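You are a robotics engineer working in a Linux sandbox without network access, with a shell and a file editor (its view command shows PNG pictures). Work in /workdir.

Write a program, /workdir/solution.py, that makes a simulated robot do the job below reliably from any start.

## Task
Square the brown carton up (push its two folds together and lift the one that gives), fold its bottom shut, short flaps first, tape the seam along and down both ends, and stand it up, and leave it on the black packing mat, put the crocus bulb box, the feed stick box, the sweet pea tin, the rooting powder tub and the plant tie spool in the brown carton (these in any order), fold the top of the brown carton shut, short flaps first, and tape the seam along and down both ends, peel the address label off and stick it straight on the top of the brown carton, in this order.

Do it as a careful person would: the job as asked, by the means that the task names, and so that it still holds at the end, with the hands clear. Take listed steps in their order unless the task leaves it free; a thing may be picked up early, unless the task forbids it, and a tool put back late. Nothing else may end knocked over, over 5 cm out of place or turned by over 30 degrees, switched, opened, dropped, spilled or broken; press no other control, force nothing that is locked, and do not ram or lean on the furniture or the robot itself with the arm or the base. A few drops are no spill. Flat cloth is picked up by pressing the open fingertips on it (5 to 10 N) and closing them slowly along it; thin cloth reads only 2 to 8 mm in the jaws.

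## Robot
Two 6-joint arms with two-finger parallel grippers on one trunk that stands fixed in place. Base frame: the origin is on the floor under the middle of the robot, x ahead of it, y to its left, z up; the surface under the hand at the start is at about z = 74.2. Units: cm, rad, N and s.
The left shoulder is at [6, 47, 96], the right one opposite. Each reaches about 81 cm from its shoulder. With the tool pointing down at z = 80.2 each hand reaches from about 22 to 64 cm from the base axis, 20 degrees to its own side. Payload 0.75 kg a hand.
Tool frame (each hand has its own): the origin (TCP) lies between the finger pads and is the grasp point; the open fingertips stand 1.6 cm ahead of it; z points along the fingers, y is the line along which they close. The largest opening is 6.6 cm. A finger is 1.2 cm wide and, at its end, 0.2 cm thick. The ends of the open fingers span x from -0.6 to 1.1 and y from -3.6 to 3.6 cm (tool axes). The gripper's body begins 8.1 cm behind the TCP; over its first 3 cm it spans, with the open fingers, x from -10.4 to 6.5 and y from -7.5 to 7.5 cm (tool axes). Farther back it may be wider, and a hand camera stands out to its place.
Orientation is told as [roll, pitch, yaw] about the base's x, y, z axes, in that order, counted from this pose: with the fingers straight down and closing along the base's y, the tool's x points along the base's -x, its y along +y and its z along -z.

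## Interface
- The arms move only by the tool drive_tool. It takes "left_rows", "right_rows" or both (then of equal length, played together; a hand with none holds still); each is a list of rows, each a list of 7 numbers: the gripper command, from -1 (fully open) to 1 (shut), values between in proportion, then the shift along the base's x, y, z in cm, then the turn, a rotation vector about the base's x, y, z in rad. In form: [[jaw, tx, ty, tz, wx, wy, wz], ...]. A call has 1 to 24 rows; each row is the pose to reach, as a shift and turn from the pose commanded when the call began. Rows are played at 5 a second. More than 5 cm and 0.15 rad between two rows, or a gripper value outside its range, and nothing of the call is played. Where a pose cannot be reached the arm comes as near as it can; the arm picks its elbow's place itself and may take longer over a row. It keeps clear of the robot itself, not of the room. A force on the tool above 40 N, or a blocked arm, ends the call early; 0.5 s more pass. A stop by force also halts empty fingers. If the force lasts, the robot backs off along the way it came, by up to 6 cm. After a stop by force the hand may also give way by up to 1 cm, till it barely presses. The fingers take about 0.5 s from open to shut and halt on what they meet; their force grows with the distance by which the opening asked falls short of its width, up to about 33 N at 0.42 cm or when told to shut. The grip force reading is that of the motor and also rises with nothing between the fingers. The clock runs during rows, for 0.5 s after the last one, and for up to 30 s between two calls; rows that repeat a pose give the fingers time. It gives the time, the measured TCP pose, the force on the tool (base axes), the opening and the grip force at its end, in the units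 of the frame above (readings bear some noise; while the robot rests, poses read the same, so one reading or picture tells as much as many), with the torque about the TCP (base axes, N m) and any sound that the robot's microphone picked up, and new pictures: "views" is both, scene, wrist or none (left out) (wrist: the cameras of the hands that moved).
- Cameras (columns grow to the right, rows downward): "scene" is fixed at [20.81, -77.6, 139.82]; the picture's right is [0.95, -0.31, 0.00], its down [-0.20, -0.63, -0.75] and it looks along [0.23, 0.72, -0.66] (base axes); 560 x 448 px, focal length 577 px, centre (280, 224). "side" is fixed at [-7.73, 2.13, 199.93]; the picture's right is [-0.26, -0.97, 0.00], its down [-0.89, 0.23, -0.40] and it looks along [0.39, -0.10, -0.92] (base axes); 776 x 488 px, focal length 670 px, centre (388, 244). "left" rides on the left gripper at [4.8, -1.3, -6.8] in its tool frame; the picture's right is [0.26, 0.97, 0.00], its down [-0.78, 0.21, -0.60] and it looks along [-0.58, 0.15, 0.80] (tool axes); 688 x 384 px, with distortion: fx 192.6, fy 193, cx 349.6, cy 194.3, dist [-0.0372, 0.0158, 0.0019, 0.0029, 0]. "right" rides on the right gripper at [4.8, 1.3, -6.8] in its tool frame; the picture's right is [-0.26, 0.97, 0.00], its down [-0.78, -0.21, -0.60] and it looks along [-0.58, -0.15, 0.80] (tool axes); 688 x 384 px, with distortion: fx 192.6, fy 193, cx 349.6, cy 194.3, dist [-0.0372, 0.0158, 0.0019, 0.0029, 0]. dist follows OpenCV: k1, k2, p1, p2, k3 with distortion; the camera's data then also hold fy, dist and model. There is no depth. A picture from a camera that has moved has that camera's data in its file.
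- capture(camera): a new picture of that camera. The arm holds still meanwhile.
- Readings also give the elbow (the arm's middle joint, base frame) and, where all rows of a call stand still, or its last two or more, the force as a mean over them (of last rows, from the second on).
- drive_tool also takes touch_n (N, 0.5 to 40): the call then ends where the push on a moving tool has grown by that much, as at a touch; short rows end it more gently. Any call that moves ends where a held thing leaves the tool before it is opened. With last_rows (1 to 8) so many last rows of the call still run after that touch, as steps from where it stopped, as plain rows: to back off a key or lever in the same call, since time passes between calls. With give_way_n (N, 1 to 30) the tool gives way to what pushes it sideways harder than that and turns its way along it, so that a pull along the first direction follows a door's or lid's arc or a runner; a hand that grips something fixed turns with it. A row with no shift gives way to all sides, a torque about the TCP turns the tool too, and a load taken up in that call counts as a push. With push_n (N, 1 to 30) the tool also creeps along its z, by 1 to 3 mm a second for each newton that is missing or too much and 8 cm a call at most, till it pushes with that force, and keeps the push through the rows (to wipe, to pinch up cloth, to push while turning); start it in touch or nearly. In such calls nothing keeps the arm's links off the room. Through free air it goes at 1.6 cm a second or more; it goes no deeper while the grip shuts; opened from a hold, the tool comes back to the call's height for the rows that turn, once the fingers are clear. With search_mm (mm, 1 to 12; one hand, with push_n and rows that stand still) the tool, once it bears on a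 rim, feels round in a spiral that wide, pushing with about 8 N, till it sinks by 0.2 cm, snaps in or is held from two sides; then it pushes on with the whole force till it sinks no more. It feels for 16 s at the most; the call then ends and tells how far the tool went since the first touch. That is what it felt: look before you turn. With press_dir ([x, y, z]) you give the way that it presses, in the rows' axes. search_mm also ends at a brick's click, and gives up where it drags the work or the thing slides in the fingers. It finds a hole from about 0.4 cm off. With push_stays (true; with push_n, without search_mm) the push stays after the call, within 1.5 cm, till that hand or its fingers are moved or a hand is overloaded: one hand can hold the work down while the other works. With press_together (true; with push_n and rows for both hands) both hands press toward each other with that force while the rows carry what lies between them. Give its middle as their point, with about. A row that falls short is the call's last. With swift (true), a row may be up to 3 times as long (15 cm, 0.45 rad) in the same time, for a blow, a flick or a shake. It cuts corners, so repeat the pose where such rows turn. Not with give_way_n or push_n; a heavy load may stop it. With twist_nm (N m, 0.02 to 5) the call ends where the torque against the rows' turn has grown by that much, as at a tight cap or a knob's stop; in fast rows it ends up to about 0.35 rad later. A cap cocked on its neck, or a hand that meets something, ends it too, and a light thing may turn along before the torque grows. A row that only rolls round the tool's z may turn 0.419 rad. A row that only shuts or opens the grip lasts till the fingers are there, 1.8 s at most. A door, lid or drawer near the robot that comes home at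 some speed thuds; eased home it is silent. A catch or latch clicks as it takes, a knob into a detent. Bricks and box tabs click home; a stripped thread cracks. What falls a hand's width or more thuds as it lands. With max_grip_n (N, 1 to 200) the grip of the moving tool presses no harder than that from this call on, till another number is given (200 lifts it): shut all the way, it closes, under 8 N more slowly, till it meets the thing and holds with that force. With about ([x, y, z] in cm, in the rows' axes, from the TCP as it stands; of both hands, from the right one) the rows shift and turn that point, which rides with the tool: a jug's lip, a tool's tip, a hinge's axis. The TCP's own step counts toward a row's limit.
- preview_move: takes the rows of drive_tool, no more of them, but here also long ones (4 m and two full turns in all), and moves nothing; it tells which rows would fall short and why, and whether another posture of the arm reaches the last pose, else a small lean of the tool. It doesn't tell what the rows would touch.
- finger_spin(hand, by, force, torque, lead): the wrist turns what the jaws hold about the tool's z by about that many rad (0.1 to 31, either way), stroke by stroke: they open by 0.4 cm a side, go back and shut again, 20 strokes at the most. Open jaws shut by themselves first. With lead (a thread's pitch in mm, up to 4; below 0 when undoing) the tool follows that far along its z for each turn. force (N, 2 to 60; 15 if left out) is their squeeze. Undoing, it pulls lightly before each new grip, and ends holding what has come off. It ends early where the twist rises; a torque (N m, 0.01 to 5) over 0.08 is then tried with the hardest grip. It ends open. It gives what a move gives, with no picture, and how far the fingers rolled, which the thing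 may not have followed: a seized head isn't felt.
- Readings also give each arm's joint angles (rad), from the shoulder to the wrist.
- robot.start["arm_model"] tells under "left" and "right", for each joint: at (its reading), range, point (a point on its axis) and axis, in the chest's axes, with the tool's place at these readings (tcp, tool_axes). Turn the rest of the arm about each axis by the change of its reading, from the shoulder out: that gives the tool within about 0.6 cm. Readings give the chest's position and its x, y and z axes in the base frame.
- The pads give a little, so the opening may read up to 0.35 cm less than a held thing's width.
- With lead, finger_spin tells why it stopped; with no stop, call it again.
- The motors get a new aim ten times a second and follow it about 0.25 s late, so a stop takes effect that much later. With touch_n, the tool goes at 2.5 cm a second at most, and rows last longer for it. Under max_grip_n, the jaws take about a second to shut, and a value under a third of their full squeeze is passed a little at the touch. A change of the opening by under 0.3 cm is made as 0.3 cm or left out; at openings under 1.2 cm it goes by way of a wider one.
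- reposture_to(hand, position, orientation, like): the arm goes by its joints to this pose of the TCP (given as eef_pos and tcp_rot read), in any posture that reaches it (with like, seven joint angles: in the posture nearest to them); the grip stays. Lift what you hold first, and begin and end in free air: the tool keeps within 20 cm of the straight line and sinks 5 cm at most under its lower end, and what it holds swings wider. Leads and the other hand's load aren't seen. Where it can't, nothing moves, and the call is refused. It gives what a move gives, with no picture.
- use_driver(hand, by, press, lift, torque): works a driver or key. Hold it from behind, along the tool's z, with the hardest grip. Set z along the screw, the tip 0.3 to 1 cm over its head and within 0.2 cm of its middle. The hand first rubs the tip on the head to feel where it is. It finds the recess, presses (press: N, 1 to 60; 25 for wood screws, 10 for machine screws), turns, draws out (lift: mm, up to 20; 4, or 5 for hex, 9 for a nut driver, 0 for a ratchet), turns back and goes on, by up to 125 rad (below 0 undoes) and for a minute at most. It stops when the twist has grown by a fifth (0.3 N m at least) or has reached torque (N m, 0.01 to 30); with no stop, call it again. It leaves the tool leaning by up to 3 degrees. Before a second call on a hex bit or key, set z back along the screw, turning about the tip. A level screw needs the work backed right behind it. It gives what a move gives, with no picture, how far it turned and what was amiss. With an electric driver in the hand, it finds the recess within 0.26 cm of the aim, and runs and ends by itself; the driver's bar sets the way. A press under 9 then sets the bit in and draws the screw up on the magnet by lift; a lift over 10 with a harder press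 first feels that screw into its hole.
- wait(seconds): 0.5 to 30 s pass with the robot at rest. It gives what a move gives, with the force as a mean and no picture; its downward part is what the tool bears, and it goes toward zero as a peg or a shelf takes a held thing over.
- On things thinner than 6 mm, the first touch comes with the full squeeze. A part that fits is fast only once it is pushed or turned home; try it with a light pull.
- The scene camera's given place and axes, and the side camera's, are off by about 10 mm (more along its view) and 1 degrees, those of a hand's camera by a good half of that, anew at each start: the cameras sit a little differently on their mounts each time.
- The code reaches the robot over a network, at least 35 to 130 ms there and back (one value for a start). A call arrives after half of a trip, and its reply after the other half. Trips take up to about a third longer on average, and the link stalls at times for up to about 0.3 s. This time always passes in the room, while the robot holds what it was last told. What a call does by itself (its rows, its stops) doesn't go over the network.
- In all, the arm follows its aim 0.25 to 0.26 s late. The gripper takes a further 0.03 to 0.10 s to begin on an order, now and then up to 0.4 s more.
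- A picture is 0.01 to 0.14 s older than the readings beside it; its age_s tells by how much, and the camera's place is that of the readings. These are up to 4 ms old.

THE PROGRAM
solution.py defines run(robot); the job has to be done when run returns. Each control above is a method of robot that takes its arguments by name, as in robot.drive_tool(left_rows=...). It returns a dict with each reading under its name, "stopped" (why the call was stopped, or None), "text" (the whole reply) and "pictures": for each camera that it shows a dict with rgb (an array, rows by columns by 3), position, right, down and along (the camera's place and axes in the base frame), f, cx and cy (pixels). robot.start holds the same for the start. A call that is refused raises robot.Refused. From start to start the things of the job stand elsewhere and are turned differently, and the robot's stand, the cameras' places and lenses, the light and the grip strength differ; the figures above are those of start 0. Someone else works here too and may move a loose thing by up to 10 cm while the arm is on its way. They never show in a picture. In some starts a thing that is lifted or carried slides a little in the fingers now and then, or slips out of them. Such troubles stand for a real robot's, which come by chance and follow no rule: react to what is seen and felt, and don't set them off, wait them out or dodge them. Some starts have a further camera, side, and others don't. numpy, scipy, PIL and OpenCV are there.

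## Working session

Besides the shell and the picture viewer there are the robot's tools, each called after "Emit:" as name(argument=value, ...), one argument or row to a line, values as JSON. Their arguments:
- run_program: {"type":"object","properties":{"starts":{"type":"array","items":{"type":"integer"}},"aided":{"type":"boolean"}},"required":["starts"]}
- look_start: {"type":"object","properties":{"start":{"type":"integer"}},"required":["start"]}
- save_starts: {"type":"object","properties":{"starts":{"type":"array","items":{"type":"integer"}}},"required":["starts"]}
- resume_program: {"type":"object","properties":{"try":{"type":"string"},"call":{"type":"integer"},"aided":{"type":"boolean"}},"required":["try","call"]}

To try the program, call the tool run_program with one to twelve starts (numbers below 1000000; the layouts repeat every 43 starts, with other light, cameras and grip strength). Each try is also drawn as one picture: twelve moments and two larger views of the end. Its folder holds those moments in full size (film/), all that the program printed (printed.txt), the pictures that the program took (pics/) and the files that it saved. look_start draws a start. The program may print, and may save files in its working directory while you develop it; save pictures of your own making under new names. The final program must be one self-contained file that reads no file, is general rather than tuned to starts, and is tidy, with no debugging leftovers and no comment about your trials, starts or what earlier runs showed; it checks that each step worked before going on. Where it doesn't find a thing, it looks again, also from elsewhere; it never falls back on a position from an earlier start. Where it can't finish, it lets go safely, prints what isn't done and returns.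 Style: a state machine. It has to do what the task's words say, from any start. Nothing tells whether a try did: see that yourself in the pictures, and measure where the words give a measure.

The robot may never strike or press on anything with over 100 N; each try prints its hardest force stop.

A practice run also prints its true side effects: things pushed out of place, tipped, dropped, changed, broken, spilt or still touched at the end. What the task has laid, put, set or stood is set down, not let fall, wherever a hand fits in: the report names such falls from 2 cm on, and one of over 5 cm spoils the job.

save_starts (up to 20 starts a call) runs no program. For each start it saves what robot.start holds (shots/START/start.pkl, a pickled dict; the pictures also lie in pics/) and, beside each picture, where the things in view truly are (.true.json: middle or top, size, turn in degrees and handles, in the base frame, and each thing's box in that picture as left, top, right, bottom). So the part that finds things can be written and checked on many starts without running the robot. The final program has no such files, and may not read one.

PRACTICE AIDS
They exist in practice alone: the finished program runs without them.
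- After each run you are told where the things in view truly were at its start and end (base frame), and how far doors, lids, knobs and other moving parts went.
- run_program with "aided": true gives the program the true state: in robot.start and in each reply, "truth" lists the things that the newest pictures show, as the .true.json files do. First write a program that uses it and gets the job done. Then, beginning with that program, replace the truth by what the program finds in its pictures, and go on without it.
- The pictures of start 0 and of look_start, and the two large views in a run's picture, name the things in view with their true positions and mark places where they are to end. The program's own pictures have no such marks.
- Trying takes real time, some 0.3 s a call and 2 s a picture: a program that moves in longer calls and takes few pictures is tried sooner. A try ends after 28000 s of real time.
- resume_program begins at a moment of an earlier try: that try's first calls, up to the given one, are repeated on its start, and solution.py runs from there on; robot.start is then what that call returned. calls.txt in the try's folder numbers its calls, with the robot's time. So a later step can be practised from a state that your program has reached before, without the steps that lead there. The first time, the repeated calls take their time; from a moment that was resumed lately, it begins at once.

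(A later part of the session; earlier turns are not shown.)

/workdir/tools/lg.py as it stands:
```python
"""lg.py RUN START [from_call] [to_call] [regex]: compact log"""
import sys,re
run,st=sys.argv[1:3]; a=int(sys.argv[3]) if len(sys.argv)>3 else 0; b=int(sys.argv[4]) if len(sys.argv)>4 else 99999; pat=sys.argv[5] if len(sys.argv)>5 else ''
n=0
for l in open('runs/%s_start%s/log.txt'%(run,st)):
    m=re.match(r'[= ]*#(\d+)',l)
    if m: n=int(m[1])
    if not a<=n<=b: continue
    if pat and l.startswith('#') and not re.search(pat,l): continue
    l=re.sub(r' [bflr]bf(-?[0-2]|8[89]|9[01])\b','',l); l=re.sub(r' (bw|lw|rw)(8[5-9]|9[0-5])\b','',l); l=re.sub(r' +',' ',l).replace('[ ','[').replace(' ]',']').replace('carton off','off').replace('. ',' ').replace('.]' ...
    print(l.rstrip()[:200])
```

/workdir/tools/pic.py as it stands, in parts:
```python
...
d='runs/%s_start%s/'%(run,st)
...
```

Emit:
resume_program(
  try="144_start48",
  call=157,
  aided=true,
)

```text
start 48: the program ran to its end; ended at 366 s after 69 calls; force stops 0; side effects: sw gun is still touched; picture: runs/147_start48/film.png
truly, at the start (base frame, cm): brown carton middle [34.9, -6.2, 74.4], turned -96.0 degrees; black packing mat top [38.5, -12.0, 74.2], turned 90.0 degrees; crocus bulb box middle [30.2, 16.4, 76.0], turned -65.0 degrees; brown carton inside top [30.5, -5.8, 82.0], turned -96.0 degrees; feed stick box middle [44.6, 15.3, 75.3], turned 50.0 degrees; sweet pea tin middle [55.5, -7.7, 75.2], turned -153.0 degrees; rooting powder tub middle [55.2, 12.7, 76.0], turned 79.0 degrees; plant tie spool middle [56.0, 2.3, 76.1], turned -165.0 degrees; address label middle [59.4, -24.1, 81.5], turned -99.0 degrees; brown carton back wall middle [33.4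, -21.2, 75.3], turned to 178.0 degrees (shut 90.0, open 0.0); brown carton back bottom flap middle [24.6, -20.3, 75.3], turned to 0.0 degrees (shut 90.0, open 0.0); brown carton left wall middle [35.2, -2.7, 75.0], turned to 2.0 degrees (shut 90.0, open 0.0); brown carton back top flap middle [42.3, -22.0, 75.3], turned to 0.0 degrees (shut 90.0, open 0.0); brown carton left bottom flap middle [26.8, -1.9, 75.0], turned to 0.0 degrees (shut 90.0, open 0.0); brown carton front bottom flap middle [26.0, -5.4, 74.4], turned to 0.0 degrees (shut 90.0, open 0.0); brown carton left top flap middle [43.7, -3.6, 75.0], turned to 0.0 degrees (shut 90.0, open 0.0)
truly, at the end (base frame, cm): brown carton middle [40.3, -4.1, 86.8], turned 137.0 degrees; black packing mat top [38.5, -12.0, 74.2], turned 90.0 degrees; crocus bulb box middle [36.1, 25.0, 76.0], turned -36.0 degrees; brown carton inside top [35.1, -9.7, 91.3], turned 137.0 degrees; feed stick box middle [44.6, 15.3, 75.3], turned 50.0 degrees; sweet pea tin middle [41.9, 34.3, 75.1], turned -20.0 degrees; rooting powder tub middle [55.2, 12.7, 76.0], turned 79.0 degrees; plant tie spool middle [56.3, 2.2, 76.1], turned -163.0 degrees; address label middle [59.4, -24.1, 81.5], turned -99.0 degrees; red tape gun middle [57.8, -33.1, 112.5], turned 114.0 degrees; brown carton right bottom flap middle [29.5, -4.6, 91.3], turned to 93.1 degrees (shut 90.0, open 0.0); brown carton right wall middle [26.8, -2.0, 86.8], turned to 89.0 degrees (shut 90.0, open 0.0); brown carton front bottom flap middle [38.2, -6.3, 94.2], turned to 53.4 degrees (shut 90.0, open 0.0); brown carton back bottom flap middle [31.8, -12.9, 94.2], turned to 53.5 degrees (shut 90.0, open 0.0); brown carton right top flap middle [26.8, -2.0, 78.4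], turned to 0.3 degrees (shut 90.0, open 0.0); brown carton back wall middle [29.7, -15.2, 86.8], turned to 91.0 degrees (shut 90.0, open 0.0)
truly, parts that move: brown carton back wall turns from 90 (shut) to 0 (open) degrees: 178 at the start, 45 to 178 on the way, 91 at the end; brown carton back bottom flap turns from 90 (shut) to 0 (open) degrees: 0 at the start, -1.8 to 90.7 on the way, 53.5 at the end; brown carton left wall turns from 90 (shut) to 0 (open) degrees: 2 at the start, 2 to 135 on the way, 89 at the end; brown carton back top flap turns from 90 (shut) to 0 (open) degrees: 0 at the start, -0.3 to 1.7 on the way, 1.3 at the end; brown carton left bottom flap turns from 90 (shut) to 0 (open) degrees: 0 at the start, 0 to 159.9 on the way, 95.3 at the end; brown carton front bottom flap turns from 90 (shut) to 0 (open) degrees: 0 at the start, 0 to 90.6 on the way, 53.4 at the end; brown carton left top flap turns from 90 (shut) to 0 (open) degrees: 0 at the start, 0 to 0 on the way, 0 at the end; brown carton front top flap turns from 90 (shut) to 0 (open) degrees: 0 at the start, 0 to 0.9 on the way, 0.3 at the end
11:51:10 FAILED the tape does not stick to an end wall
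 end #226 t365 real 79
```

Emit:
resume_program(
  try="144_start54",
  call=108,
  aided=true,
)

```text
start 54: the program ran to its end; ended at 290 s after 68 calls; force stops 0; side effects: sw gun is still touched; picture: runs/148_start54/film.png
truly, at the start (base frame, cm): brown carton middle [33.7, -2.2, 74.4], turned -74.0 degrees; black packing mat top [38.5, -7.0, 74.2], turned 90.0 degrees; crocus bulb box middle [32.8, 30.0, 76.0], turned 114.0 degrees; brown carton inside top [29.4, -3.4, 82.0], turned -74.0 degrees; feed stick box middle [41.5, 19.4, 75.2], turned 166.0 degrees; sweet pea tin middle [56.0, 31.2, 75.1], turned 73.0 degrees; rooting powder tub middle [57.5, 20.6, 76.0], turned -120.0 degrees; plant tie spool middle [56.3, 9.5, 76.0], turned 111.0 degrees; address label middle [64.1, -21.3, 81.5], turned -87.0 degrees; hanging planter middle [57.0, 41.0, 121.1], turned 90.0 degrees; brown carton back wall middle [37.7, -16.6, 75.3], turned to 178.0 degrees (shut 90.0, open 0.0); brown carton back bottom flap middle [29.1, -19.0, 75.3], turned to 0.0 degrees (shut 90.0, open 0.0); brown carton front bottom flap middle [25.1, -4.6, 74.4], turned to 0.0 degrees (shut 90.0, open 0.0); brown carton left wall middle [32.7, 1.2, 75.0], turned to 2.0 degrees (shut 90.0, open 0.0); brown carton back top flap middle [46.3, -14.2, 75.3], turned to 0.0 degrees (shut 90.0, open 0.0); brown carton left bottom flap middle [24.5, -1.1, 75.0], turned to 0.0 degrees (shut 90.0, open 0.0)
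truly, at the end (base frame, cm): brown carton middle [40.0, -3.5, 86.8], turned 143.0 degrees; black packing mat top [38.5, -7.0, 74.2], turned 90.0 degrees; crocus bulb box middle [32.8, 30.0, 76.0], turned 114.0 degrees; brown carton inside top [35.3, -9.6, 91.3], turned 143.0 degrees; feed stick box middle [41.5, 19.4, 75.2], turned 166.0 degrees; sweet pea tin middle [56.0, 31.2, 75.1], turned 73.0 degrees; rooting powder tub middle [57.5, 20.6, 76.0], turned -120.0 degrees; plant tie spool middle [56.3, 9.5, 76.0], turned 111.0 degrees; address label middle [64.1, -21.3, 81.5], turned -87.0 degrees; red tape gun middle [59.5, -31.0, 112.7], turned 127.0 degrees; brown carton right wall middle [26.1, -2.6, 86.8], turned to 87.5 degrees (shut 90.0, open 0.0); brown carton right bottom flap middle [29.1, -5.1, 91.2], turned to 95.1 degrees (shut 90.0, open 0.0); brown carton right top flap middle [26.2, -2.6, 78.4], turned to 0.0 degrees (shut 90.0, open 0.0); brown carton front bottom flap middle [38.1, -5.9, 94.2], turned to 53.3 degrees (shut 90.0, open 0.0); brown carton back bottom flap middle [32.0, -12.9, 94.2], turned to 53.3 degrees (shut 90.0, open 0.0); brown carton back wall middle [30.2, -15.3, 86.8], turned to 92.5 degrees (shut 90.0, open 0.0)
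truly, parts that move: brown carton back wall turns from 90 (shut) to 0 (open) degrees: 178 at the start, 45.1 to 178 on the way, 92.5 at the end; brown carton back bottom flap turns from 90 (shut) to 0 (open) degrees: 0 at the start, -1 to 90.5 on the way, 53.3 at the end; brown carton front bottom flap turns from 90 (shut) to 0 (open) degrees: 0 at the start, 0 to 90.4 on the way, 53.3 at the end; brown carton left wall turns from 90 (shut) to 0 (open) degrees: 2 at the start, 2 to 134.9 on the way, 87.5 at the end; brown carton back top flap turns from 90 (shut) to 0 (open) degrees: 0 at the start, -0.5 to 2.6 on the way, 1.4 at the end; brown carton left bottom flap turns from 90 (shut) to 0 (open) degrees: 0 at the start, 0 to 157.4 on the way, 93.6 at the end; brown carton left top flap turns from 90 (shut) to 0 (open) degrees: 0 at the start, 0 to 0 on the way, 0 at the end; brown carton front top flap turns from 90 (shut) to 0 (open) degrees: 0 at the start, -0.3 to 1.3 on the way, 1.3 at the end
11:54:23 FAILED the tape does not stick to an end wall
 end #176 t290 real 81
```

```bash
cd /workdir; for r in "146 44" "147 48" "148 54"; do python3 tools/lg.py $r | grep -v MOVED | sed 's/ true / T/; s/heard //' | awk '/^ #/{h=h" <"$2$3">"; next}{print $0 h; h=""}' | cut -c1-150; done
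```

```text
== #110 t198 r0 x_seal
#113 right down l[-0.4 -0.1 -0.4] F[9 -5 -1] w0.0 r[-0.3 -0.2 -0.2] F[1 -1 15] w6.6 _[44.6 -5.1 86.8] y137 t90 lbf94 rbf93
#114 down l[-1.2 -0.2 -0.7] F[-1 0 12] w0.0 r[-0.2 -0.1 -0.2] F[2 0 14] w6.6 _[44.6 -5 86.8] y137 t90 lbf94 rbf93
#118 held l[-0.1 0.3 0.2] F[0 2 17] w6.6 r[0 -0.1 -0.2] F[4 4 2] w6.6 _[44.5 -5 86.8] y137 t90 lbf94 rbf93
#122 see carton [39.5 -10.5 -45.1 -2.3 90 90 134.3 90] q1.5 moved 0.2 off [-0.1 -0.3 2.1]_[44.5 -5 86.8] y137 t90 lbf94 rbf93
#126 see tape gun [61.9 -45 4.6] q1.8 moved 0.3 None
#131 gun l[-0.2 0.2 0.2] F[0 1 18] w6.6 r[-0.1 -0.2 -0.1] F[4 1 5] w2.1 _[44.6 -5 86.8] y137 t90 lbf94 rbf93
#134 up l[-0.2 0.2 0.2] F[0 1 17] w6.6 r[0 -0.2 -0.6] F[0 0 -8] w2.1 _[44.6 -5 86.8] y137 t90 lbf94 rbf93
#134 tilt -30 67 l[-0.2 0.2 0.2] F[0 1 17] w6.6 r[0 -0.2 -0.6] F[0 0 -8] w2.1 _[44.6 -5 86.8] y137 t90 lbf94 rbf93
#139 [12 0.1 -4.8] T[12.1 0.6 -5.5 -28.9 -1.2 134 93] F [6 7 -9] w2.06 off [-0.4 0 3.1]
#141 [11.7 -0.1 -4.3] T[11.6 0.4 -4.9 -29.7 -1.2 135 93] F [7 7 -8] w2.06 off [-0.7 0.3 5.1]
#143 [11.4 -0.3 -3.7] T[11.3 0.3 -4.3 -29.3 -1.7 134 93] F [7 6 -8] w2.06 off [-1 0.6 7.1]
#145 [11 -0.6 -3] T[11.1 0.1 -3.7 -28.5 -1.7 134 93] F [8 7 -7] w2.06 off [-1.3 0.9 8.1]
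#147 [11 -0.6 -1.6] T[11.2 0 -2.4 -28.5 -1.7 133 94] F [8 6 -7] w2.06 off [-1.3 0.8 8.1]
#149 [10.9 -0.7 -0.2] T[11.1 0 -1 -27.9 -2.1 132 94] F [9 7 -6] w2.06 off [-1.3 0.8 8.1]
#151 [10.6 -1 -4.8] T[10.9 -0.4 -5.6 -28.1 -2.1 132 94] F [9 5 -7] w2.06 off [-1.6 0.9 8.1]
#153 [10.4 -1.1 -4.1] T[10.6 -0.3 -4.9 -28.5 -2.5 132 94] F [8 6 -8] w2.06 off [-1.8 0.8 8.1]
#155 [10.2 -1.1 -3.4] T[10.4 -0.4 -4.3 -27.9 -2.1 132 94] F [8 5 -8] w2.06 off [-2.1 0.8 8.1]
#157 [10 -1.1 -2.7] T[10.1 -0.4 -3.5 -28.7 -2.1 132 94] F [6 6 -8] w2.06 off [-2.4 0.8 8.1]
#159 [9.9 -1.1 -1.5] T[9.9 -0.4 -2.3 -28.9 -2.1 132 94] F [8 6 -7] w2.06 off [-2.5 0.8 8.1]
#161 [9.8 -1 -0.1] T[10 -0.1 -1 -28.3 -2.5 132 94] F [7 7 -6] w2.06 off [-2.5 0.8 8.1]
#163 [9.6 -1 -4.8] T[9.7 -0.2 -5.5 -28.5 -2.5 132 94] F [8 6 -8] w2.06 off [-2.7 0.8 8.1]
#165 [9.5 -1.1 -4] T[9.6 -0.4 -4.8 -28.9 -2.1 132 94] F [7 5 -8] w2.06 off [-2.8 0.8 8.1]
#167 [9.4 -1.1 -3.4] T[9.5 -0.2 -4.2 -29.3 -2.5 132 94] F [6 6 -7] w2.06 off [-2.9 0.7 8.1]
#169 [9.3 -1 -2.6] T[9.4 0 -3.4 -29.3 -2.5 132 94] F [7 6 -8] w2.06 off [-3 0.8 8.1]
#171 [9.3 -1 -1.6] T[9.5 0 -2.5 -28.9 -2.1 132 94] F [5 6 -7] w2.06 off [-3 0.8 8.1]
#173 [9.4 -0.9 -0] T[9.5 0 -1 -28.9 -2.1 132 94] F [6 6 -7] w2.06 off [-3 0.8 8.1]
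FAILED the tape does not stick to an end wall
end #180 t290 real 72
== #157 t273 r0 x_seal
#160 right down l[-0.7 -0.3 -0.5] F[-2 4 1] w0.0 r[-0.4 -0.2 -0.3] F[1 0 13] w6.6 _[42.6 -7.3 86.8] y135 t90 lbf95 rbf94
#161 down l[-1.5 -0.2 -0.6] F[-2 2 12] w0.0 r[-0.4 -0.2 -0.3] F[1 0 12] w6.6 _[42.3 -6.9 86.8] y135 t90 lbf95 rbf94
#165 held l[-0.3 0.3 0.3] F[0 1 18] w6.6 r[-0.2 0.1 -0.2] F[2 4 -2] w6.6 _[42.3 -6.9 86.8] y135 t90 lbf95 rbf97
#169 see carton [36.8 -12 -46.6 -0.5 90 90 142.4 90] q1.6 moved 0.1 off [0.3 -0.2 1.6]_[42.3 -6.9 86.8] y135 t90 lbf95 rbf97
#173 see tape gun [62.7 -44.7 2.6] q1.7 moved 0.3 None
#177 gun l[-0.4 0.3 0.3] F[0 0 18] w6.6 r[0.2 -0.1 0] F[-7 1 1] w2.1 _[42.3 -6.9 86.8] y135 t90 lbf95 rbf97
#180 up l[-0.4 0.2 0.3] F[-1 0 18] w6.6 r[-0.5 0 -0.8] F[0 0 -9] w2.1 _[42.3 -6.9 86.8] y135 t90 lbf95 rbf97
#180 tilt -30 67 l[-0.4 0.2 0.3] F[-1 0 18] w6.6 r[-0.5 0 -0.8] F[0 0 -9] w2.1 _[42.3 -6.9 86.8] y135 t90 lbf95 rbf97
#185 [12.1 0.1 -4.4] T[12.7 0.3 -5 -29.5 -1.2 133 93] F [7 6 -8] w2.10 off [0.1 -0.1 1.6] <rip>
#187 [11.8 0 -4.2] T[12.3 0.2 -4.7 -28.9 -0.8 134 93] F [7 7 -8] w2.10 off [-0.2 0 1.6]
#189 [11.6 -0.1 -3.6] T[12.1 0.2 -4.2 -29.3 -1.2 133 93] F [7 7 -8] w2.10 off [-0.5 0 1.6]
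#191 [11.3 -0.1 -2.8] T[12 0.4 -3.4 -28.9 -1.6 133 93] F [7 6 -8] w2.10 off [-0.6 0.2 2.6] <rip>
#193 [11.1 -0.3 -1.5] T[11.7 -0.2 -2.2 -28.9 -0.8 133 93] F [7 6 -8] w2.10 off [-0.8 0.2 2.6]
#195 [10.9 -0.3 0] T[11.5 -0.1 -0.5 -28.9 -0.8 134 93] F [7 6 -7] w2.10 off [-1.1 0.2 2.6]
#197 [10.8 -0.5 -4.6] T[11.4 -0.1 -5.3 -29.3 -1.2 133 93] F [7 6 -9] w2.10 off [-1.2 0.3 2.6]
#199 [10.7 -0.6 -4.1] T[11.2 -0.3 -4.7 -29.3 -1.2 133 93] F [7 6 -8] w2.10 off [-1.3 0.3 2.6]
#201 [10.5 -0.9 -3.4] T[11.1 -0.7 -4.1 -28.7 -0.8 133 93] F [7 6 -6] w2.10 off [-1.5 0.4 2.6]
#203 [10.3 -0.9 -2.5] T[10.9 -0.5 -3.2 -28.9 -1.6 132 93] F [7 6 -8] w2.10 off [-1.6 0.3 3.6]
#205 [10 -1 -1.3] T[10.8 -0.7 -2.2 -28.3 -1.2 132 93] F [8 6 -8] w2.10 off [-1.9 0.3 3.6]
#207 [9.8 -0.9 0.2] T[10.6 -0.4 -0.5 -28.5 -1.2 133 93] F [8 6 -7] w2.10 off [-2 0.3 3.6]
#209 [9.7 -1 -4.5] T[10.3 -0.6 -5.1 -29.3 -1.2 133 93] F [6 6 -8] w2.10 off [-2.2 0.3 3.6]
#211 [9.9 -1 -4] T[10.2 -0.2 -4.8 -29.4 -3.7 127 95] F [8 6 -7] w1.93 off [-2.4 0.3 3.6]
#213 [9.8 -1.2 -3.4] T[9.9 -0.4 -4 -30.4 -3.7 127 95] F [7 5 -9] w1.93 off [-2.5 0.3 3.6]
#215 [9.6 -0.9 -2.6] T[9.9 0.1 -3.3 -30 -4.2 127 95] F [7 6 -8] w1.93 off [-2.7 0.3 3.6]
#217 [9.6 -1 -1.4] T[9.7 -0.1 -2.1 -30.2 -3.7 128 95] F [6 5 -7] w1.93 off [-2.7 0.4 3.6]
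#219 [9.5 -1 0.2] T[9.7 0 -0.5 -30.2 -3.7 128 95] F [7 8 -6] w1.93 off [-2.8 0.3 3.6]
FAILED the tape does not stick to an end wall
end #226 t365 real 79 <snap>
== #108 t198 r0 x_seal
#111 right down l[-0.5 -0.2 -0.5] F[-4 7 0] w0.0 r[-0.1 -0.4 -0.3] F[1 0 16] w6.5 _[41.9 -6.7 86.8] y138 t90 lbf93 rbf95
#112 down l[-1 -0.3 -0.5] F[-1 1 12] w0.0 r[-0.1 -0.3 -0.3] F[2 0 14] w6.5 _[42 -6.7 86.8] y138 t90 lbf93 rbf95
#116 held l[0 0.3 0.4] F[-2 6 18] w6.6 r[0 -0.1 -0.4] F[4 5 0] w6.5 _[42 -6.7 86.8] y138 t90 lbf93 rbf95
#120 see carton [37.2 -11.5 -42.5 1.3 90 90 155.2 90] q1.6 moved 0.3 off [0.4 -0.9 0.5]_[42 -6.7 86.8] y138 t90 lbf93 rbf95
#124 see tape gun [61.2 -42.6 1.1] q1.7 moved 0.2 None
#128 gun l[-0.1 0.2 0.4] F[-1 3 18] w6.6 r[0 0.1 -0.1] F[-4 -1 5] w2.1 _[42 -6.7 86.8] y138 t90 lbf93 rbf95
#131 up l[-0.1 0.1 0.4] F[-1 2 19] w6.6 r[-0.1 -0.1 -0.9] F[0 0 -8] w2.1 _[42 -6.7 86.8] y138 t90 lbf93 rbf95
#131 tilt -30 67 l[-0.1 0.1 0.4] F[-1 2 19] w6.6 r[-0.1 -0.1 -0.9] F[0 0 -8] w2.1 _[42 -6.7 86.8] y138 t90 lbf93 rbf95
#135 [12.4 0.1 -4.2] T[12.5 0.2 -4.8 -28.4 -1.6 136 94] F [8 6 -8] w2.06 off [0.1 -0.7 0.5] <rip>
#137 [12.1 0 -3.8] T[12.2 0.3 -4.3 -29.2 -1.7 137 93] F [8 5 -8] w2.06 off [-0.1 -0.6 1.5]
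#139 [11.8 0.1 -3.1] T[12 0.3 -3.7 -28.4 -1.6 137 93] F [8 6 -8] w2.06 off [-0.3 -0.4 2.5]
#141 [11.5 0.1 -2.3] T[11.7 0.4 -2.9 -29.2 -1.7 137 93] F [8 6 -8] w2.06 off [-0.6 -0.3 2.5] <rip>
#143 [11.2 -0.2 -1.5] T[11.5 0.1 -2.1 -28.4 -1.6 137 93] F [8 6 -8] w2.06 off [-0.8 -0.2 3.5]
#145 [10.9 -0.2 -0] T[11.2 0 -0.8 -28.8 -1.2 137 93] F [8 7 -6] w2.06 off [-1.3 -0.2 3.5]
#147 [10.8 -0.2 -4.7] T[11.1 0.1 -5.5 -28.8 -1.2 137 93] F [7 6 -8] w2.06 off [-1.3 -0.1 3.5] <snap>
#149 [10.7 -0.6 -4.1] T[11 -0.1 -4.8 -28.8 -2.1 136 93] F [8 6 -8] w2.06 off [-1.3 -0.1 4.5]
#151 [10.5 -0.5 -3.4] T[10.8 -0.1 -4.2 -28.8 -2.1 137 93] F [7 5 -9] w2.06 off [-1.5 -0.1 4.5]
#153 [10.3 -0.8 -2.8] T[10.5 -0.8 -3.5 -28.8 -1.2 136 93] F [7 6 -7] w2.06 off [-1.8 -0.1 4.5]
#155 [10.1 -1 -1.3] T[10.4 -0.8 -2 -28.4 -1.6 136 94] F [8 6 -7] w2.06 off [-2 0 4.5]
#157 [10 -1.1 -0.3] T[10.2 -0.8 -1 -29 -1.6 137 93] F [8 5 -7] w2.06 off [-2.1 0 4.5]
#159 [9.9 -1.1 -4.8] T[10 -0.8 -5.4 -29.2 -1.7 136 94] F [6 6 -8] w2.06 off [-2.2 0 4.5]
#161 [9.7 -0.8 -4.1] T[10 -0.4 -4.8 -29.2 -1.7 136 94] F [6 5 -8] w2.06 off [-2.4 0 4.5]
#163 [9.6 -0.9 -3.4] T[9.8 -0.6 -4.1 -29.2 -1.7 136 94] F [7 7 -7] w2.06 off [-2.4 0.1 5.5]
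#165 [9.6 -1 -2.3] T[9.9 -0.8 -3.1 -28.8 -1.2 136 94] F [6 7 -8] w2.06 off [-2.5 0.1 5.5]
#167 [9.5 -1 -1.4] T[9.9 -0.6 -2.1 -28.4 -1.6 136 94] F [6 6 -7] w2.06 off [-2.6 0.1 5.5]
#169 [9.4 -1.1 0.1] T[9.7 -0.6 -0.6 -28.8 -2.1 136 94] F [5 7 -8] w2.06 off [-2.7 0.1 5.5]
FAILED the tape does not stick to an end wall
end #176 t290 real 81
```

```bash
cd /workdir && for r in "146 44" "147 48" "148 54"; do set -- $r; python3 tools/pic.py $1 $2 scene 44 -17 88 12 330 1 999 >/dev/null; cp tmp/a.png tmp/a$2.png; done; python3 -c "
import cv2,numpy as np
cv2.imwrite('tmp/a.png',np.hstack([cv2.imread('tmp/a%d.png'%s) for s in (44,48,54)]))"; python3 tools/lg.py 144 54 128 160 | cut -c1-150; grep -n "" runs/144_start54/calls.txt | sed -n 134,150p | cut -c1-100
```

```text
 #137 heard rip
 #139 heard rip
 #141 heard rip
 #146 heard snap
seal: the tape does not stick along the seam
 #151 REACH left row 1 (row 1: the arm can't take that pose from this posture; short by 0.0 cm and 0.105 rad)
134:134 252.0 s drive_tool
135:135 252.8 s drive_tool
136:136 254.2 s drive_tool
137:137 255.4 s drive_tool
138:138 256.7 s drive_tool
139:139 257.9 s drive_tool
140:140 259.1 s drive_tool
141:141 260.5 s drive_tool
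142:142 266.0 s drive_tool
143:143 267.6 s drive_tool
144:144 269.5 s drive_tool
145:145 274.2 s drive_tool
146:146 279.4 s drive_tool
147:147 280.8 s drive_tool
148:148 282.2 s drive_tool
149:149 287.2 s drive_tool
150:150 288.7 s drive_tool
```

View /workdir/tmp/a.png

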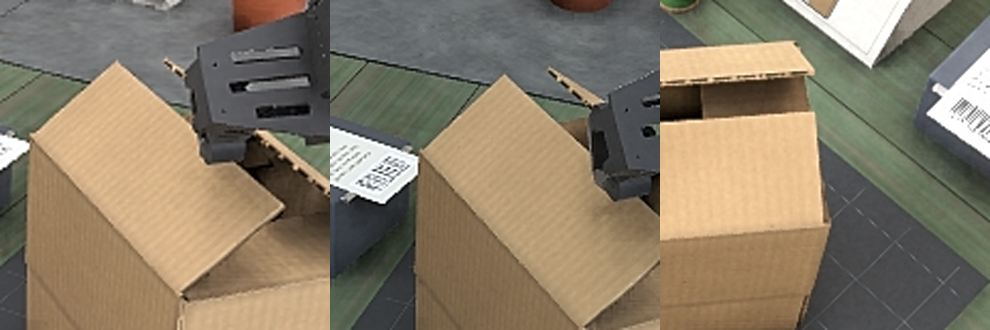

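```bash
cd /workdir && for r in 119 121 124 125; do echo "--- $r"; python3 tools/lg.py $r 81 | grep -v MOVED | sed 's/ true / T/; s/heard //; s/ off .*//' | awk '/^ #/{h=h" <"$2$3">"; next}{print $0 h; h=""}' | cut -c1-110 | head -27; done
```

```text
--- 119
== #167 t292 r0 x_dab
trial -10 5
#173 [11.5 0.1 -3.6] T[12.2 -0.4 -4.7 -9.2] F [9 6 -6] w2.08 <rip>
end #173 t297 real 4
--- 121
== #181 t320 r0 x_f
#183 [-3.8 0 3.1] T[-3.2 -0.6 2.6 11.7] F [-3 8 -4] w2.05
#185 [-9.1 -0.2 3.4] T[-8.9 -0.8 3 10.5] F [3 -6 -6] w2.05
f 1
#187 [-4.1 0 2] T[-3.9 -0.7 1.5 9.9] F [-1 6 -2] w2.05
#189 [-9 0 2] T[-8.7 -0.7 1.5 10.7] F [2 -6 -3] w2.05 <snap,rip>
f 2
#191 [-4.1 0 2] T[-4 -0.7 1.5 9.5] F [-1 5 -2] w2.05 <rip>
#193 [-9 -0.1 2] T[-8.9 -0.7 1.5 9.9] F [2 -5 -2] w2.05
f 3
#195 [-4 0 2] T[-3.9 -0.7 1.5 10.3] F [-2 6 1] w2.05 <rip>
#197 [-9 0.1 1.9] T[-8.8 -0.7 1.5 10.3] F [3 -6 -1] w2.05 <rip>
f 4
#199 [-4.2 0 2] T[-4.1 -0.7 1.4 9.3] F [0 4 0] w2.05 <rip>
#201 [-9 0 1.9] T[-8.9 -0.7 1.5 9.9] F [3 -5 0] w2.05 <rip>
f 5
#203 [-4.2 0 2] T[-4.1 -0.7 1.4 9.7] F [0 5 2] w2.05 <rip>
#205 [-8.8 0 1.9] T[-8.8 -0.6 1.5 10.3] F [4 -5 1] w2.05 <rip>
f 6
#207 [-4.2 -0.1 2] T[-4.1 -0.7 1.4 9.7] F [-1 7 2] w2.05 <rip>
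#209 [-8.8 0.1 2] T[-8.6 -0.5 1.5 10.7] F [3 -5 3] w2.05 <rip>
f 4
#211 [-4.2 0 2] T[-4.1 -0.7 1.4 9.7] F [-3 6 1] w2.05 <rip>
#213 [-8.9 0 1.9] T[-8.6 -0.7 1.5 10.7] F [3 -5 0] w2.05 <rip>
f 3
#215 [-4.1 0.1 2] T[-4 -0.6 1.4 9.7] F [-2 5 1] w2.05 <rip>
#217 [-9 0.1 1.9] T[-8.8 -0.7 1.5 10.3] F [4 -5 -1] w2.05 <rip>
--- 124
== #181 t320 r0 x_b
#183 [-12.3 0.2 1.6] T[-11.6 -0.9 1.5 31.3 1.4 -47 85] F [4 -4 4] w2.08 <rip>
[26.1, -4.3, 108.0] [[21.6, 0.1, 115.1]] [24.2 -0.6 111.2] [36.7 -32.6 -87.1] [67.7 73.6 1]
#185 [-14 -0.6 -0.2] T[-13.6 -1.2 -0.4 34.9 1.5 -47 84] F [5 -5 -4] w2.05
[23.8, -2.5, 105.9] [[19.0, 2.2, 112.6]] [21.7 1.4 108.9] [40.3 -39.2 -82.7] [67.3 73.9 -2.2]
#187 [-14 -0.1 -0.6] T[-13.6 -0.6 -0.3 81.6 0.6 -44 84] F [7 -5 -1] w2.05
[17.1, 4.0, 98.6] [[10.1, 10.5, 98.3]] [14.3 8.3 97.5] [73 -66.4 -16.1] [67.3 73.9 0]
#189 [-12.7 -0.1 -1] T[-12.8 -3.4 -1.6 80.4 7.8 -50 87] F [-13 4 -8] w2.16 <rip>
[17.2, 2.7, 97.5] [[11.1, 10.0, 97.4]] [15 7.4 96.5] [73.9 -66.1 -13.1] [66.6 74.6 -0.8]
#191 [-12.5 -0.2 -2.1] T[-12.6 -3.8 -2.7 80.4 9 -52 88] F [-6 -1 0] w2.13
[17.3, 2.5, 96.4] [[11.3, 10.0, 96.3]] [15.2 7.3 95.5] [73.3 -66.7 -13.4] [67.3 74 -0.1]
#193 [-12.5 -0.1 -4] T[-12.7 -3.8 -4.6 80.4 9.5 -52 88] F [-2 -5 1] w2.13
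[17.3, 2.6, 94.5] [[11.4, 10.1, 94.4]] [15.3 7.4 93.6] [73.2 -66.8 -13.4] [67.4 73.9 0.2]
#195 [-14.7 0 -4.6] T[-14.9 -3.3 -5.3 78.6 7.8 -51 87] F [5 -5 -1] w2.13
[15.9, 4.0, 94.3] [[9.8, 11.3, 94.5]] [13.7 8.7 93.5] [73.6 -65.9 -15.8] [66.7 74.5 0.5]
end #195 t332 real 10
--- 125
== #181 t320 r0 x_f
n -1
#184 [-8.8 -1.1 1.9] T[-8.5 -1.9 1.4 11.1 0.6 -51 88] F [3 -4 1] w2.05
n -1.5
#187 [-8.9 -1.6 1.9] T[-8.7 -2.5 1.5 10.7 1 -51 87] F [3 -5 1] w2.05
n -2
#190 [-9 -2 1.9] T[-8.7 -2.7 1.5 10.7 0.1 -51 88] F [4 -4 2] w2.05
n -2.5
#193 [-8.9 -2.5 2] T[-8.7 -3.5 1.5 10.7 1 -52 87] F [3 -5 1] w2.05
n -3
#196 [-8.9 -3 1.9] T[-8.8 -3.8 1.5 10.3 0.5 -50 88] F [2 -5 2] w2.05
n 1
#199 [-8.8 1 1.9] T[-8.6 0.3 1.5 10.7 0.1 -50 88] F [4 -5 2] w2.05 <rrip>
n 1.5
#202 [-8.8 1.6 1.9] T[-8.7 0.7 1.5 10.3 0.5 -49 88] F [4 -4 1] w2.05 <rrip>
n 2
#205 [-8.8 2 1.9] T[-8.8 1.2 1.5 10.3 0.5 -49 88] F [2 -5 2] w2.05 <rrip>
n 2.5
#208 [-8.8 2.5 1.9] T[-8.6 1.8 1.5 10.7 0.1 -48 88] F [3 -4 2] w2.05 <rip>
n 3 <rip>
#211 [-8.8 2.9 1.9] T[-8.7 2.2 1.5 10.3 0.5 -50 88] F [3 -5 2] w2.05
end #211 t359 real 29
```

```bash
cd /workdir && python3 tools/pic.py 143 37 scene 40 -15 87 9 600 2 565 569
```

```text
[565, 569]
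```

View /workdir/tmp/a.png

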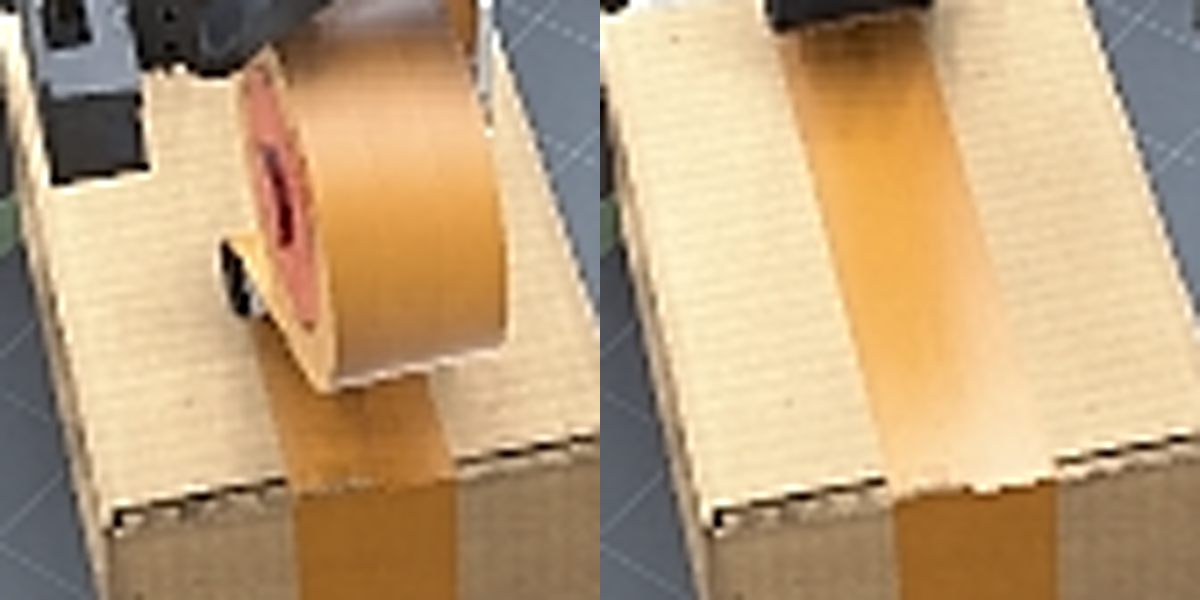

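```bash
cd /workdir; wc -l src/*; sed -n 255,400p src/70_job.py
```

```text
   169 src/10_geometry.py
   273 src/20_arms.py
   157 src/30_routes.py
   228 src/40_cameras.py
   172 src/50_vision.py
   199 src/60_things.py
   907 src/70_job.py
  2105 total
        robot, right, tube = self.robot, self.right, self.carton
        along, across = tube.axes.T[:2]
        grip, tool = tube.back_wall - 5.4 * along, frame(along, -across)
        robot.travel({self.left: survey_goal(self.left, *SURVEY[-1]),
                      right: Goal(grip - 10.5 * along + 2.2 * Z, tool, 6, ZERO)})
        robot.move(right, (grip - 4 * along + 2 * Z,), (grip - 2 * along,), (grip,), step=2)
        robot.settle(right)
        robot.set_opening(right, 0, rows=2)
        dbg('gripped')
        self.carton = carton = Carton(UPTURNED_RIM, (*self.spot[:2], CLOSING_YAW, 90 - tube.pose[3], 0, 0, 0, 0))
        end = carton.at(-7.7 * sin(carton.pose[3]), -7.7, 0.35)
        robot.move(right, (grip + 7 * Z,), (at_height(grip, 102) + 2 * Y, about(across, 35) @ tool),
                   (at_height(end, 102), frame(-Z, -carton.e)), (end + 2 * Z,), step=2.5)
        robot.move(right, (end + 0.7 * Z,), step=1)
        robot.move(right, (end - 0.1 * Z,), step=0.5, touching=True)
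        dbg('down')
        robot.set_opening(right, 3.3, rows=2)
        robot.shift(right, 11 * Z)
        self.note(carton)
        return 'fold_short_flaps'

    def slide_carton(self, end):
        """Take the carton between both hands and slide it to a pose (x, y, yaw)."""
        robot, carton = self.robot, self.carton
        start = carton.pose[:3]

        def on_wall(arm, share, force=0.0, out=0.0, up=0.0):
            x, y, yaw = start + (end - start) * [share ** 2, share ** 2, share * (2 - share)]
            along, side = azimuth(yaw), azimuth(yaw - 90 * SIGN[arm.side])
            lean = np.interp(yaw, (CLOSING_YAW, 15), (34, 18))
            return (vec(x, y, carton.rim - 2.5 + up) + (8.4 + out) * side - 4 * along,
                    leaning(unit(side - along), lean, side) if arm is self.left else leaning(side, 26, side), -force * side)

        robot.travel({arm: Goal(*on_wall(arm, 0, 0, 3, 4)[:2], 0 if arm is self.left else FULL_WIDTH) for arm in robot.arms})
        steps = ([(0, 0, 2.5, 1), (0, 0, 0.7), (0, 2)] + [(share, 10) for share in np.linspace(0, 1, 14)]
                 + [(1, 2), (1, 0, 1), (1, 0, 3, 1), (1, 0, 5, 6)])
        robot.move_both(lambda arm: [on_wall(arm, *step) for step in steps], touching=True, step=9)
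        carton.pose[:3] = end
        self.note(carton)
        self.locate(carton)
        check(norm((carton.pose[:3] - end) * [0.8, 1, 0.2]) < 3.5, 'the carton did not slide along')

    def straighten(self):
        """Look at the carton, and bring it back to its spot if it has been shoved away."""
        self.locate(self.carton)
        spot = vec(*self.spot[:2], CLOSING_YAW)
        if norm((self.carton.pose[:3] - spot) * [1, 1, 0.33]) > 3.2:
            self.slide_carton(spot)

    def fold_short_flaps(self):
        carton = self.carton
        self.straighten()
        for which in (0, 1):
            if carton.flaps[which] < 90:
                self.fold_short_flap(which)
                carton.flaps[which] = 45
                self.locate(carton)
                check(carton.flaps_seen[which] > 40, 'a short flap still stands')
                carton.flaps[which] = 90
        return 'seal'

    def fold_short_flap(self, which):
        """Press on the flap's edge with the sloping back of a finger, then pinch it against its wall."""
        robot, right, carton = self.robot, self.right, self.carton
        way, angle = (1, -1)[which], carton.flaps[which]
        out, hinge = way * azimuth(carton.pose[2] - carton.pose[3]), carton.at(11.15 * way)
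        upright = frame(-Z, np.cross(out, Z) * way)

        def tool(lean):
            return about(np.cross(out, Z), lean) @ upright

        def on_edge(angle, force=0.0, up=0.0):
            edge = hinge + FLAP * (Z * cos(angle) - out * sin(angle))
            return edge + 2.5 * (out * cos(24) - Z * sin(24)) + up * Z, tool(42), -force * (Z + 0.2 * out)

        robot.travel({right: Goal(*on_edge(angle - 5, 0, 3)[:2], FULL_WIDTH, TIP - 3.5 * Y * np.sign(upright[:, 1] @ out))})
        robot.move(right, on_edge(angle, 0, 1))
        robot.move(right, on_edge(angle), on_edge(angle + 2, 3.5),
                   *[on_edge(step, np.interp(step, (20, 40), (7, 4.2))) for step in np.arange(angle + 12, 62, 8)],
                   *[(hinge - 5.4 * out + up * Z, tool(lean), -4.9 * Z) for up, lean in ((1.5, 29), (0.7, 10), (0.1, 0))],
                   (hinge - 4.2 * out - 3 * Z, about(np.cross(Z, upright[:, 0]), 10) @ upright), step=1, touching=True)
        robot.set_opening(right, 1.7)
        dbg('pinched')
        robot.wait(5)
        robot.set_opening(right, 5.5)
        robot.shift(right, 12 * Z)

    def seal(self):
        """Fold the long flaps down, hold them, and tape the seam."""
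        carton = self.carton
        if self.attempt:
            carton.flaps[2:] = 20
            self.straighten()
            carton.flaps[2:] = np.clip(carton.flaps_seen[2:] - 15, SPLAYED, 20)
        self.fold_long_flaps()
        carton.flaps[2] = 70
        self.locate(carton, [self.right])
        check(carton.flaps_seen[2] > 62, 'a long flap has sprung up')
        carton.flaps[2] = 90
        self.note(carton)
        self.take_gun()
        self.tape_seam()
        return 'put_gun_away'

    def put_gun_away(self):
        if self.in_hand:
            self.robot.move(self.left, (None, None, ZERO), (self.left.wanted + 6 * self.carton.n + 5 * Z,))
            self.put_gun_back()
        return 'turn_over' if self.carton.rim == UPTURNED_RIM else 'slide_over'

    def fold_long_flaps(self):
        """Push the flaps down in turn, the other hand steadying the carton; then the left one holds both."""
        robot, left, right, carton = self.robot, self.left, self.right, self.carton
        e, n = carton.e, carton.n
        tools = {left: leaning(0.64 * n - 0.77 * e, 50, -0.77 * n - 0.64 * e) @ about(Z, -20), right: leaning(-n, 24, -n)}
        first = {left: carton.flaps[2], right: carton.flaps[3]}

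        def on_flap(arm, angle, force=0.0, up=0.0, back=0.0, lever=5.8):
            out, late = -SIGN[arm.side] * n, np.clip((angle - 40) / 45, 0, 1)
            along, lever = (3.7, lever - 0.2 * late) if arm is right else (0.5 - 0.8 * late, lever - 0.7 * late)
            place = (carton.at(along, 0, 0.35 + up) + (7.7 + back) * out
                     + lever * (Z * cos(angle) - out * sin(angle)) + 0.5 * (out * cos(angle) + Z * sin(angle)))
            return place, tools[arm], -force * (out * cos(angle - 20 + 20 * late) + Z * sin(angle - 20 + 20 * late))

        def pushing(arm):
            forces = (2, 6, 7, 12) if arm is right else (2, 8, 9, 12)
            return [(angle, np.interp(angle, (first[arm], max(first[arm], 0) + 15, 60, 90), forces))
                    for angle in np.linspace(first[arm], 90, 16)]

        def steadying(force=0.0, back=0.0):
            return on_flap(left, first[left], 0, 0, back, 2)[0] + e, tools[left], -force * n

        robot.travel({arm: Goal(*on_flap(arm, first[arm] - 10, 0, 3, 3)[:2], opening)
                      for arm, opening in ((right, FULL_WIDTH), (left, 0))})
        robot.move_both(lambda arm: [steadying(0, 2) if arm is left else on_flap(right, first[right], 0, 0, 2)])
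        robot.move_both(lambda arm: [steadying(force * np.interp(angle, (30, 85), (0.7, 0.15))) if arm is left else
                                     on_flap(right, angle, force) for angle, force in [(first[right], 0)] + pushing(right)],
                        touching=True)
        dbg('right down')
        carton.pose[:2] += n[:2] * np.clip((left.at - left.wanted) @ n, -2.5, 2.5)
        robot.move(left, steadying(0, 1), on_flap(left, first[left], 0, 0, 1),
                   *[on_flap(left, *step) for step in pushing(left)], touching=True)
        dbg('down')
        robot.move(left, *[on_flap(left, *step) for step in ((88, 8), (86, 4), (80, 0), (70, 0, 0.5), (60, 0, 1, 1), (50, 0, 2, 2))])
        robot.move(left, (carton.at(-5, 2, 7), leaning(-e, 48, -Z)), opening=FULL_WIDTH)
        robot.move(left, (carton.at(-5, 1, 3), None, -2 * Z), (carton.at(-5, 0, 0.55), None, -16 * Z), step=1, touching=True)
```

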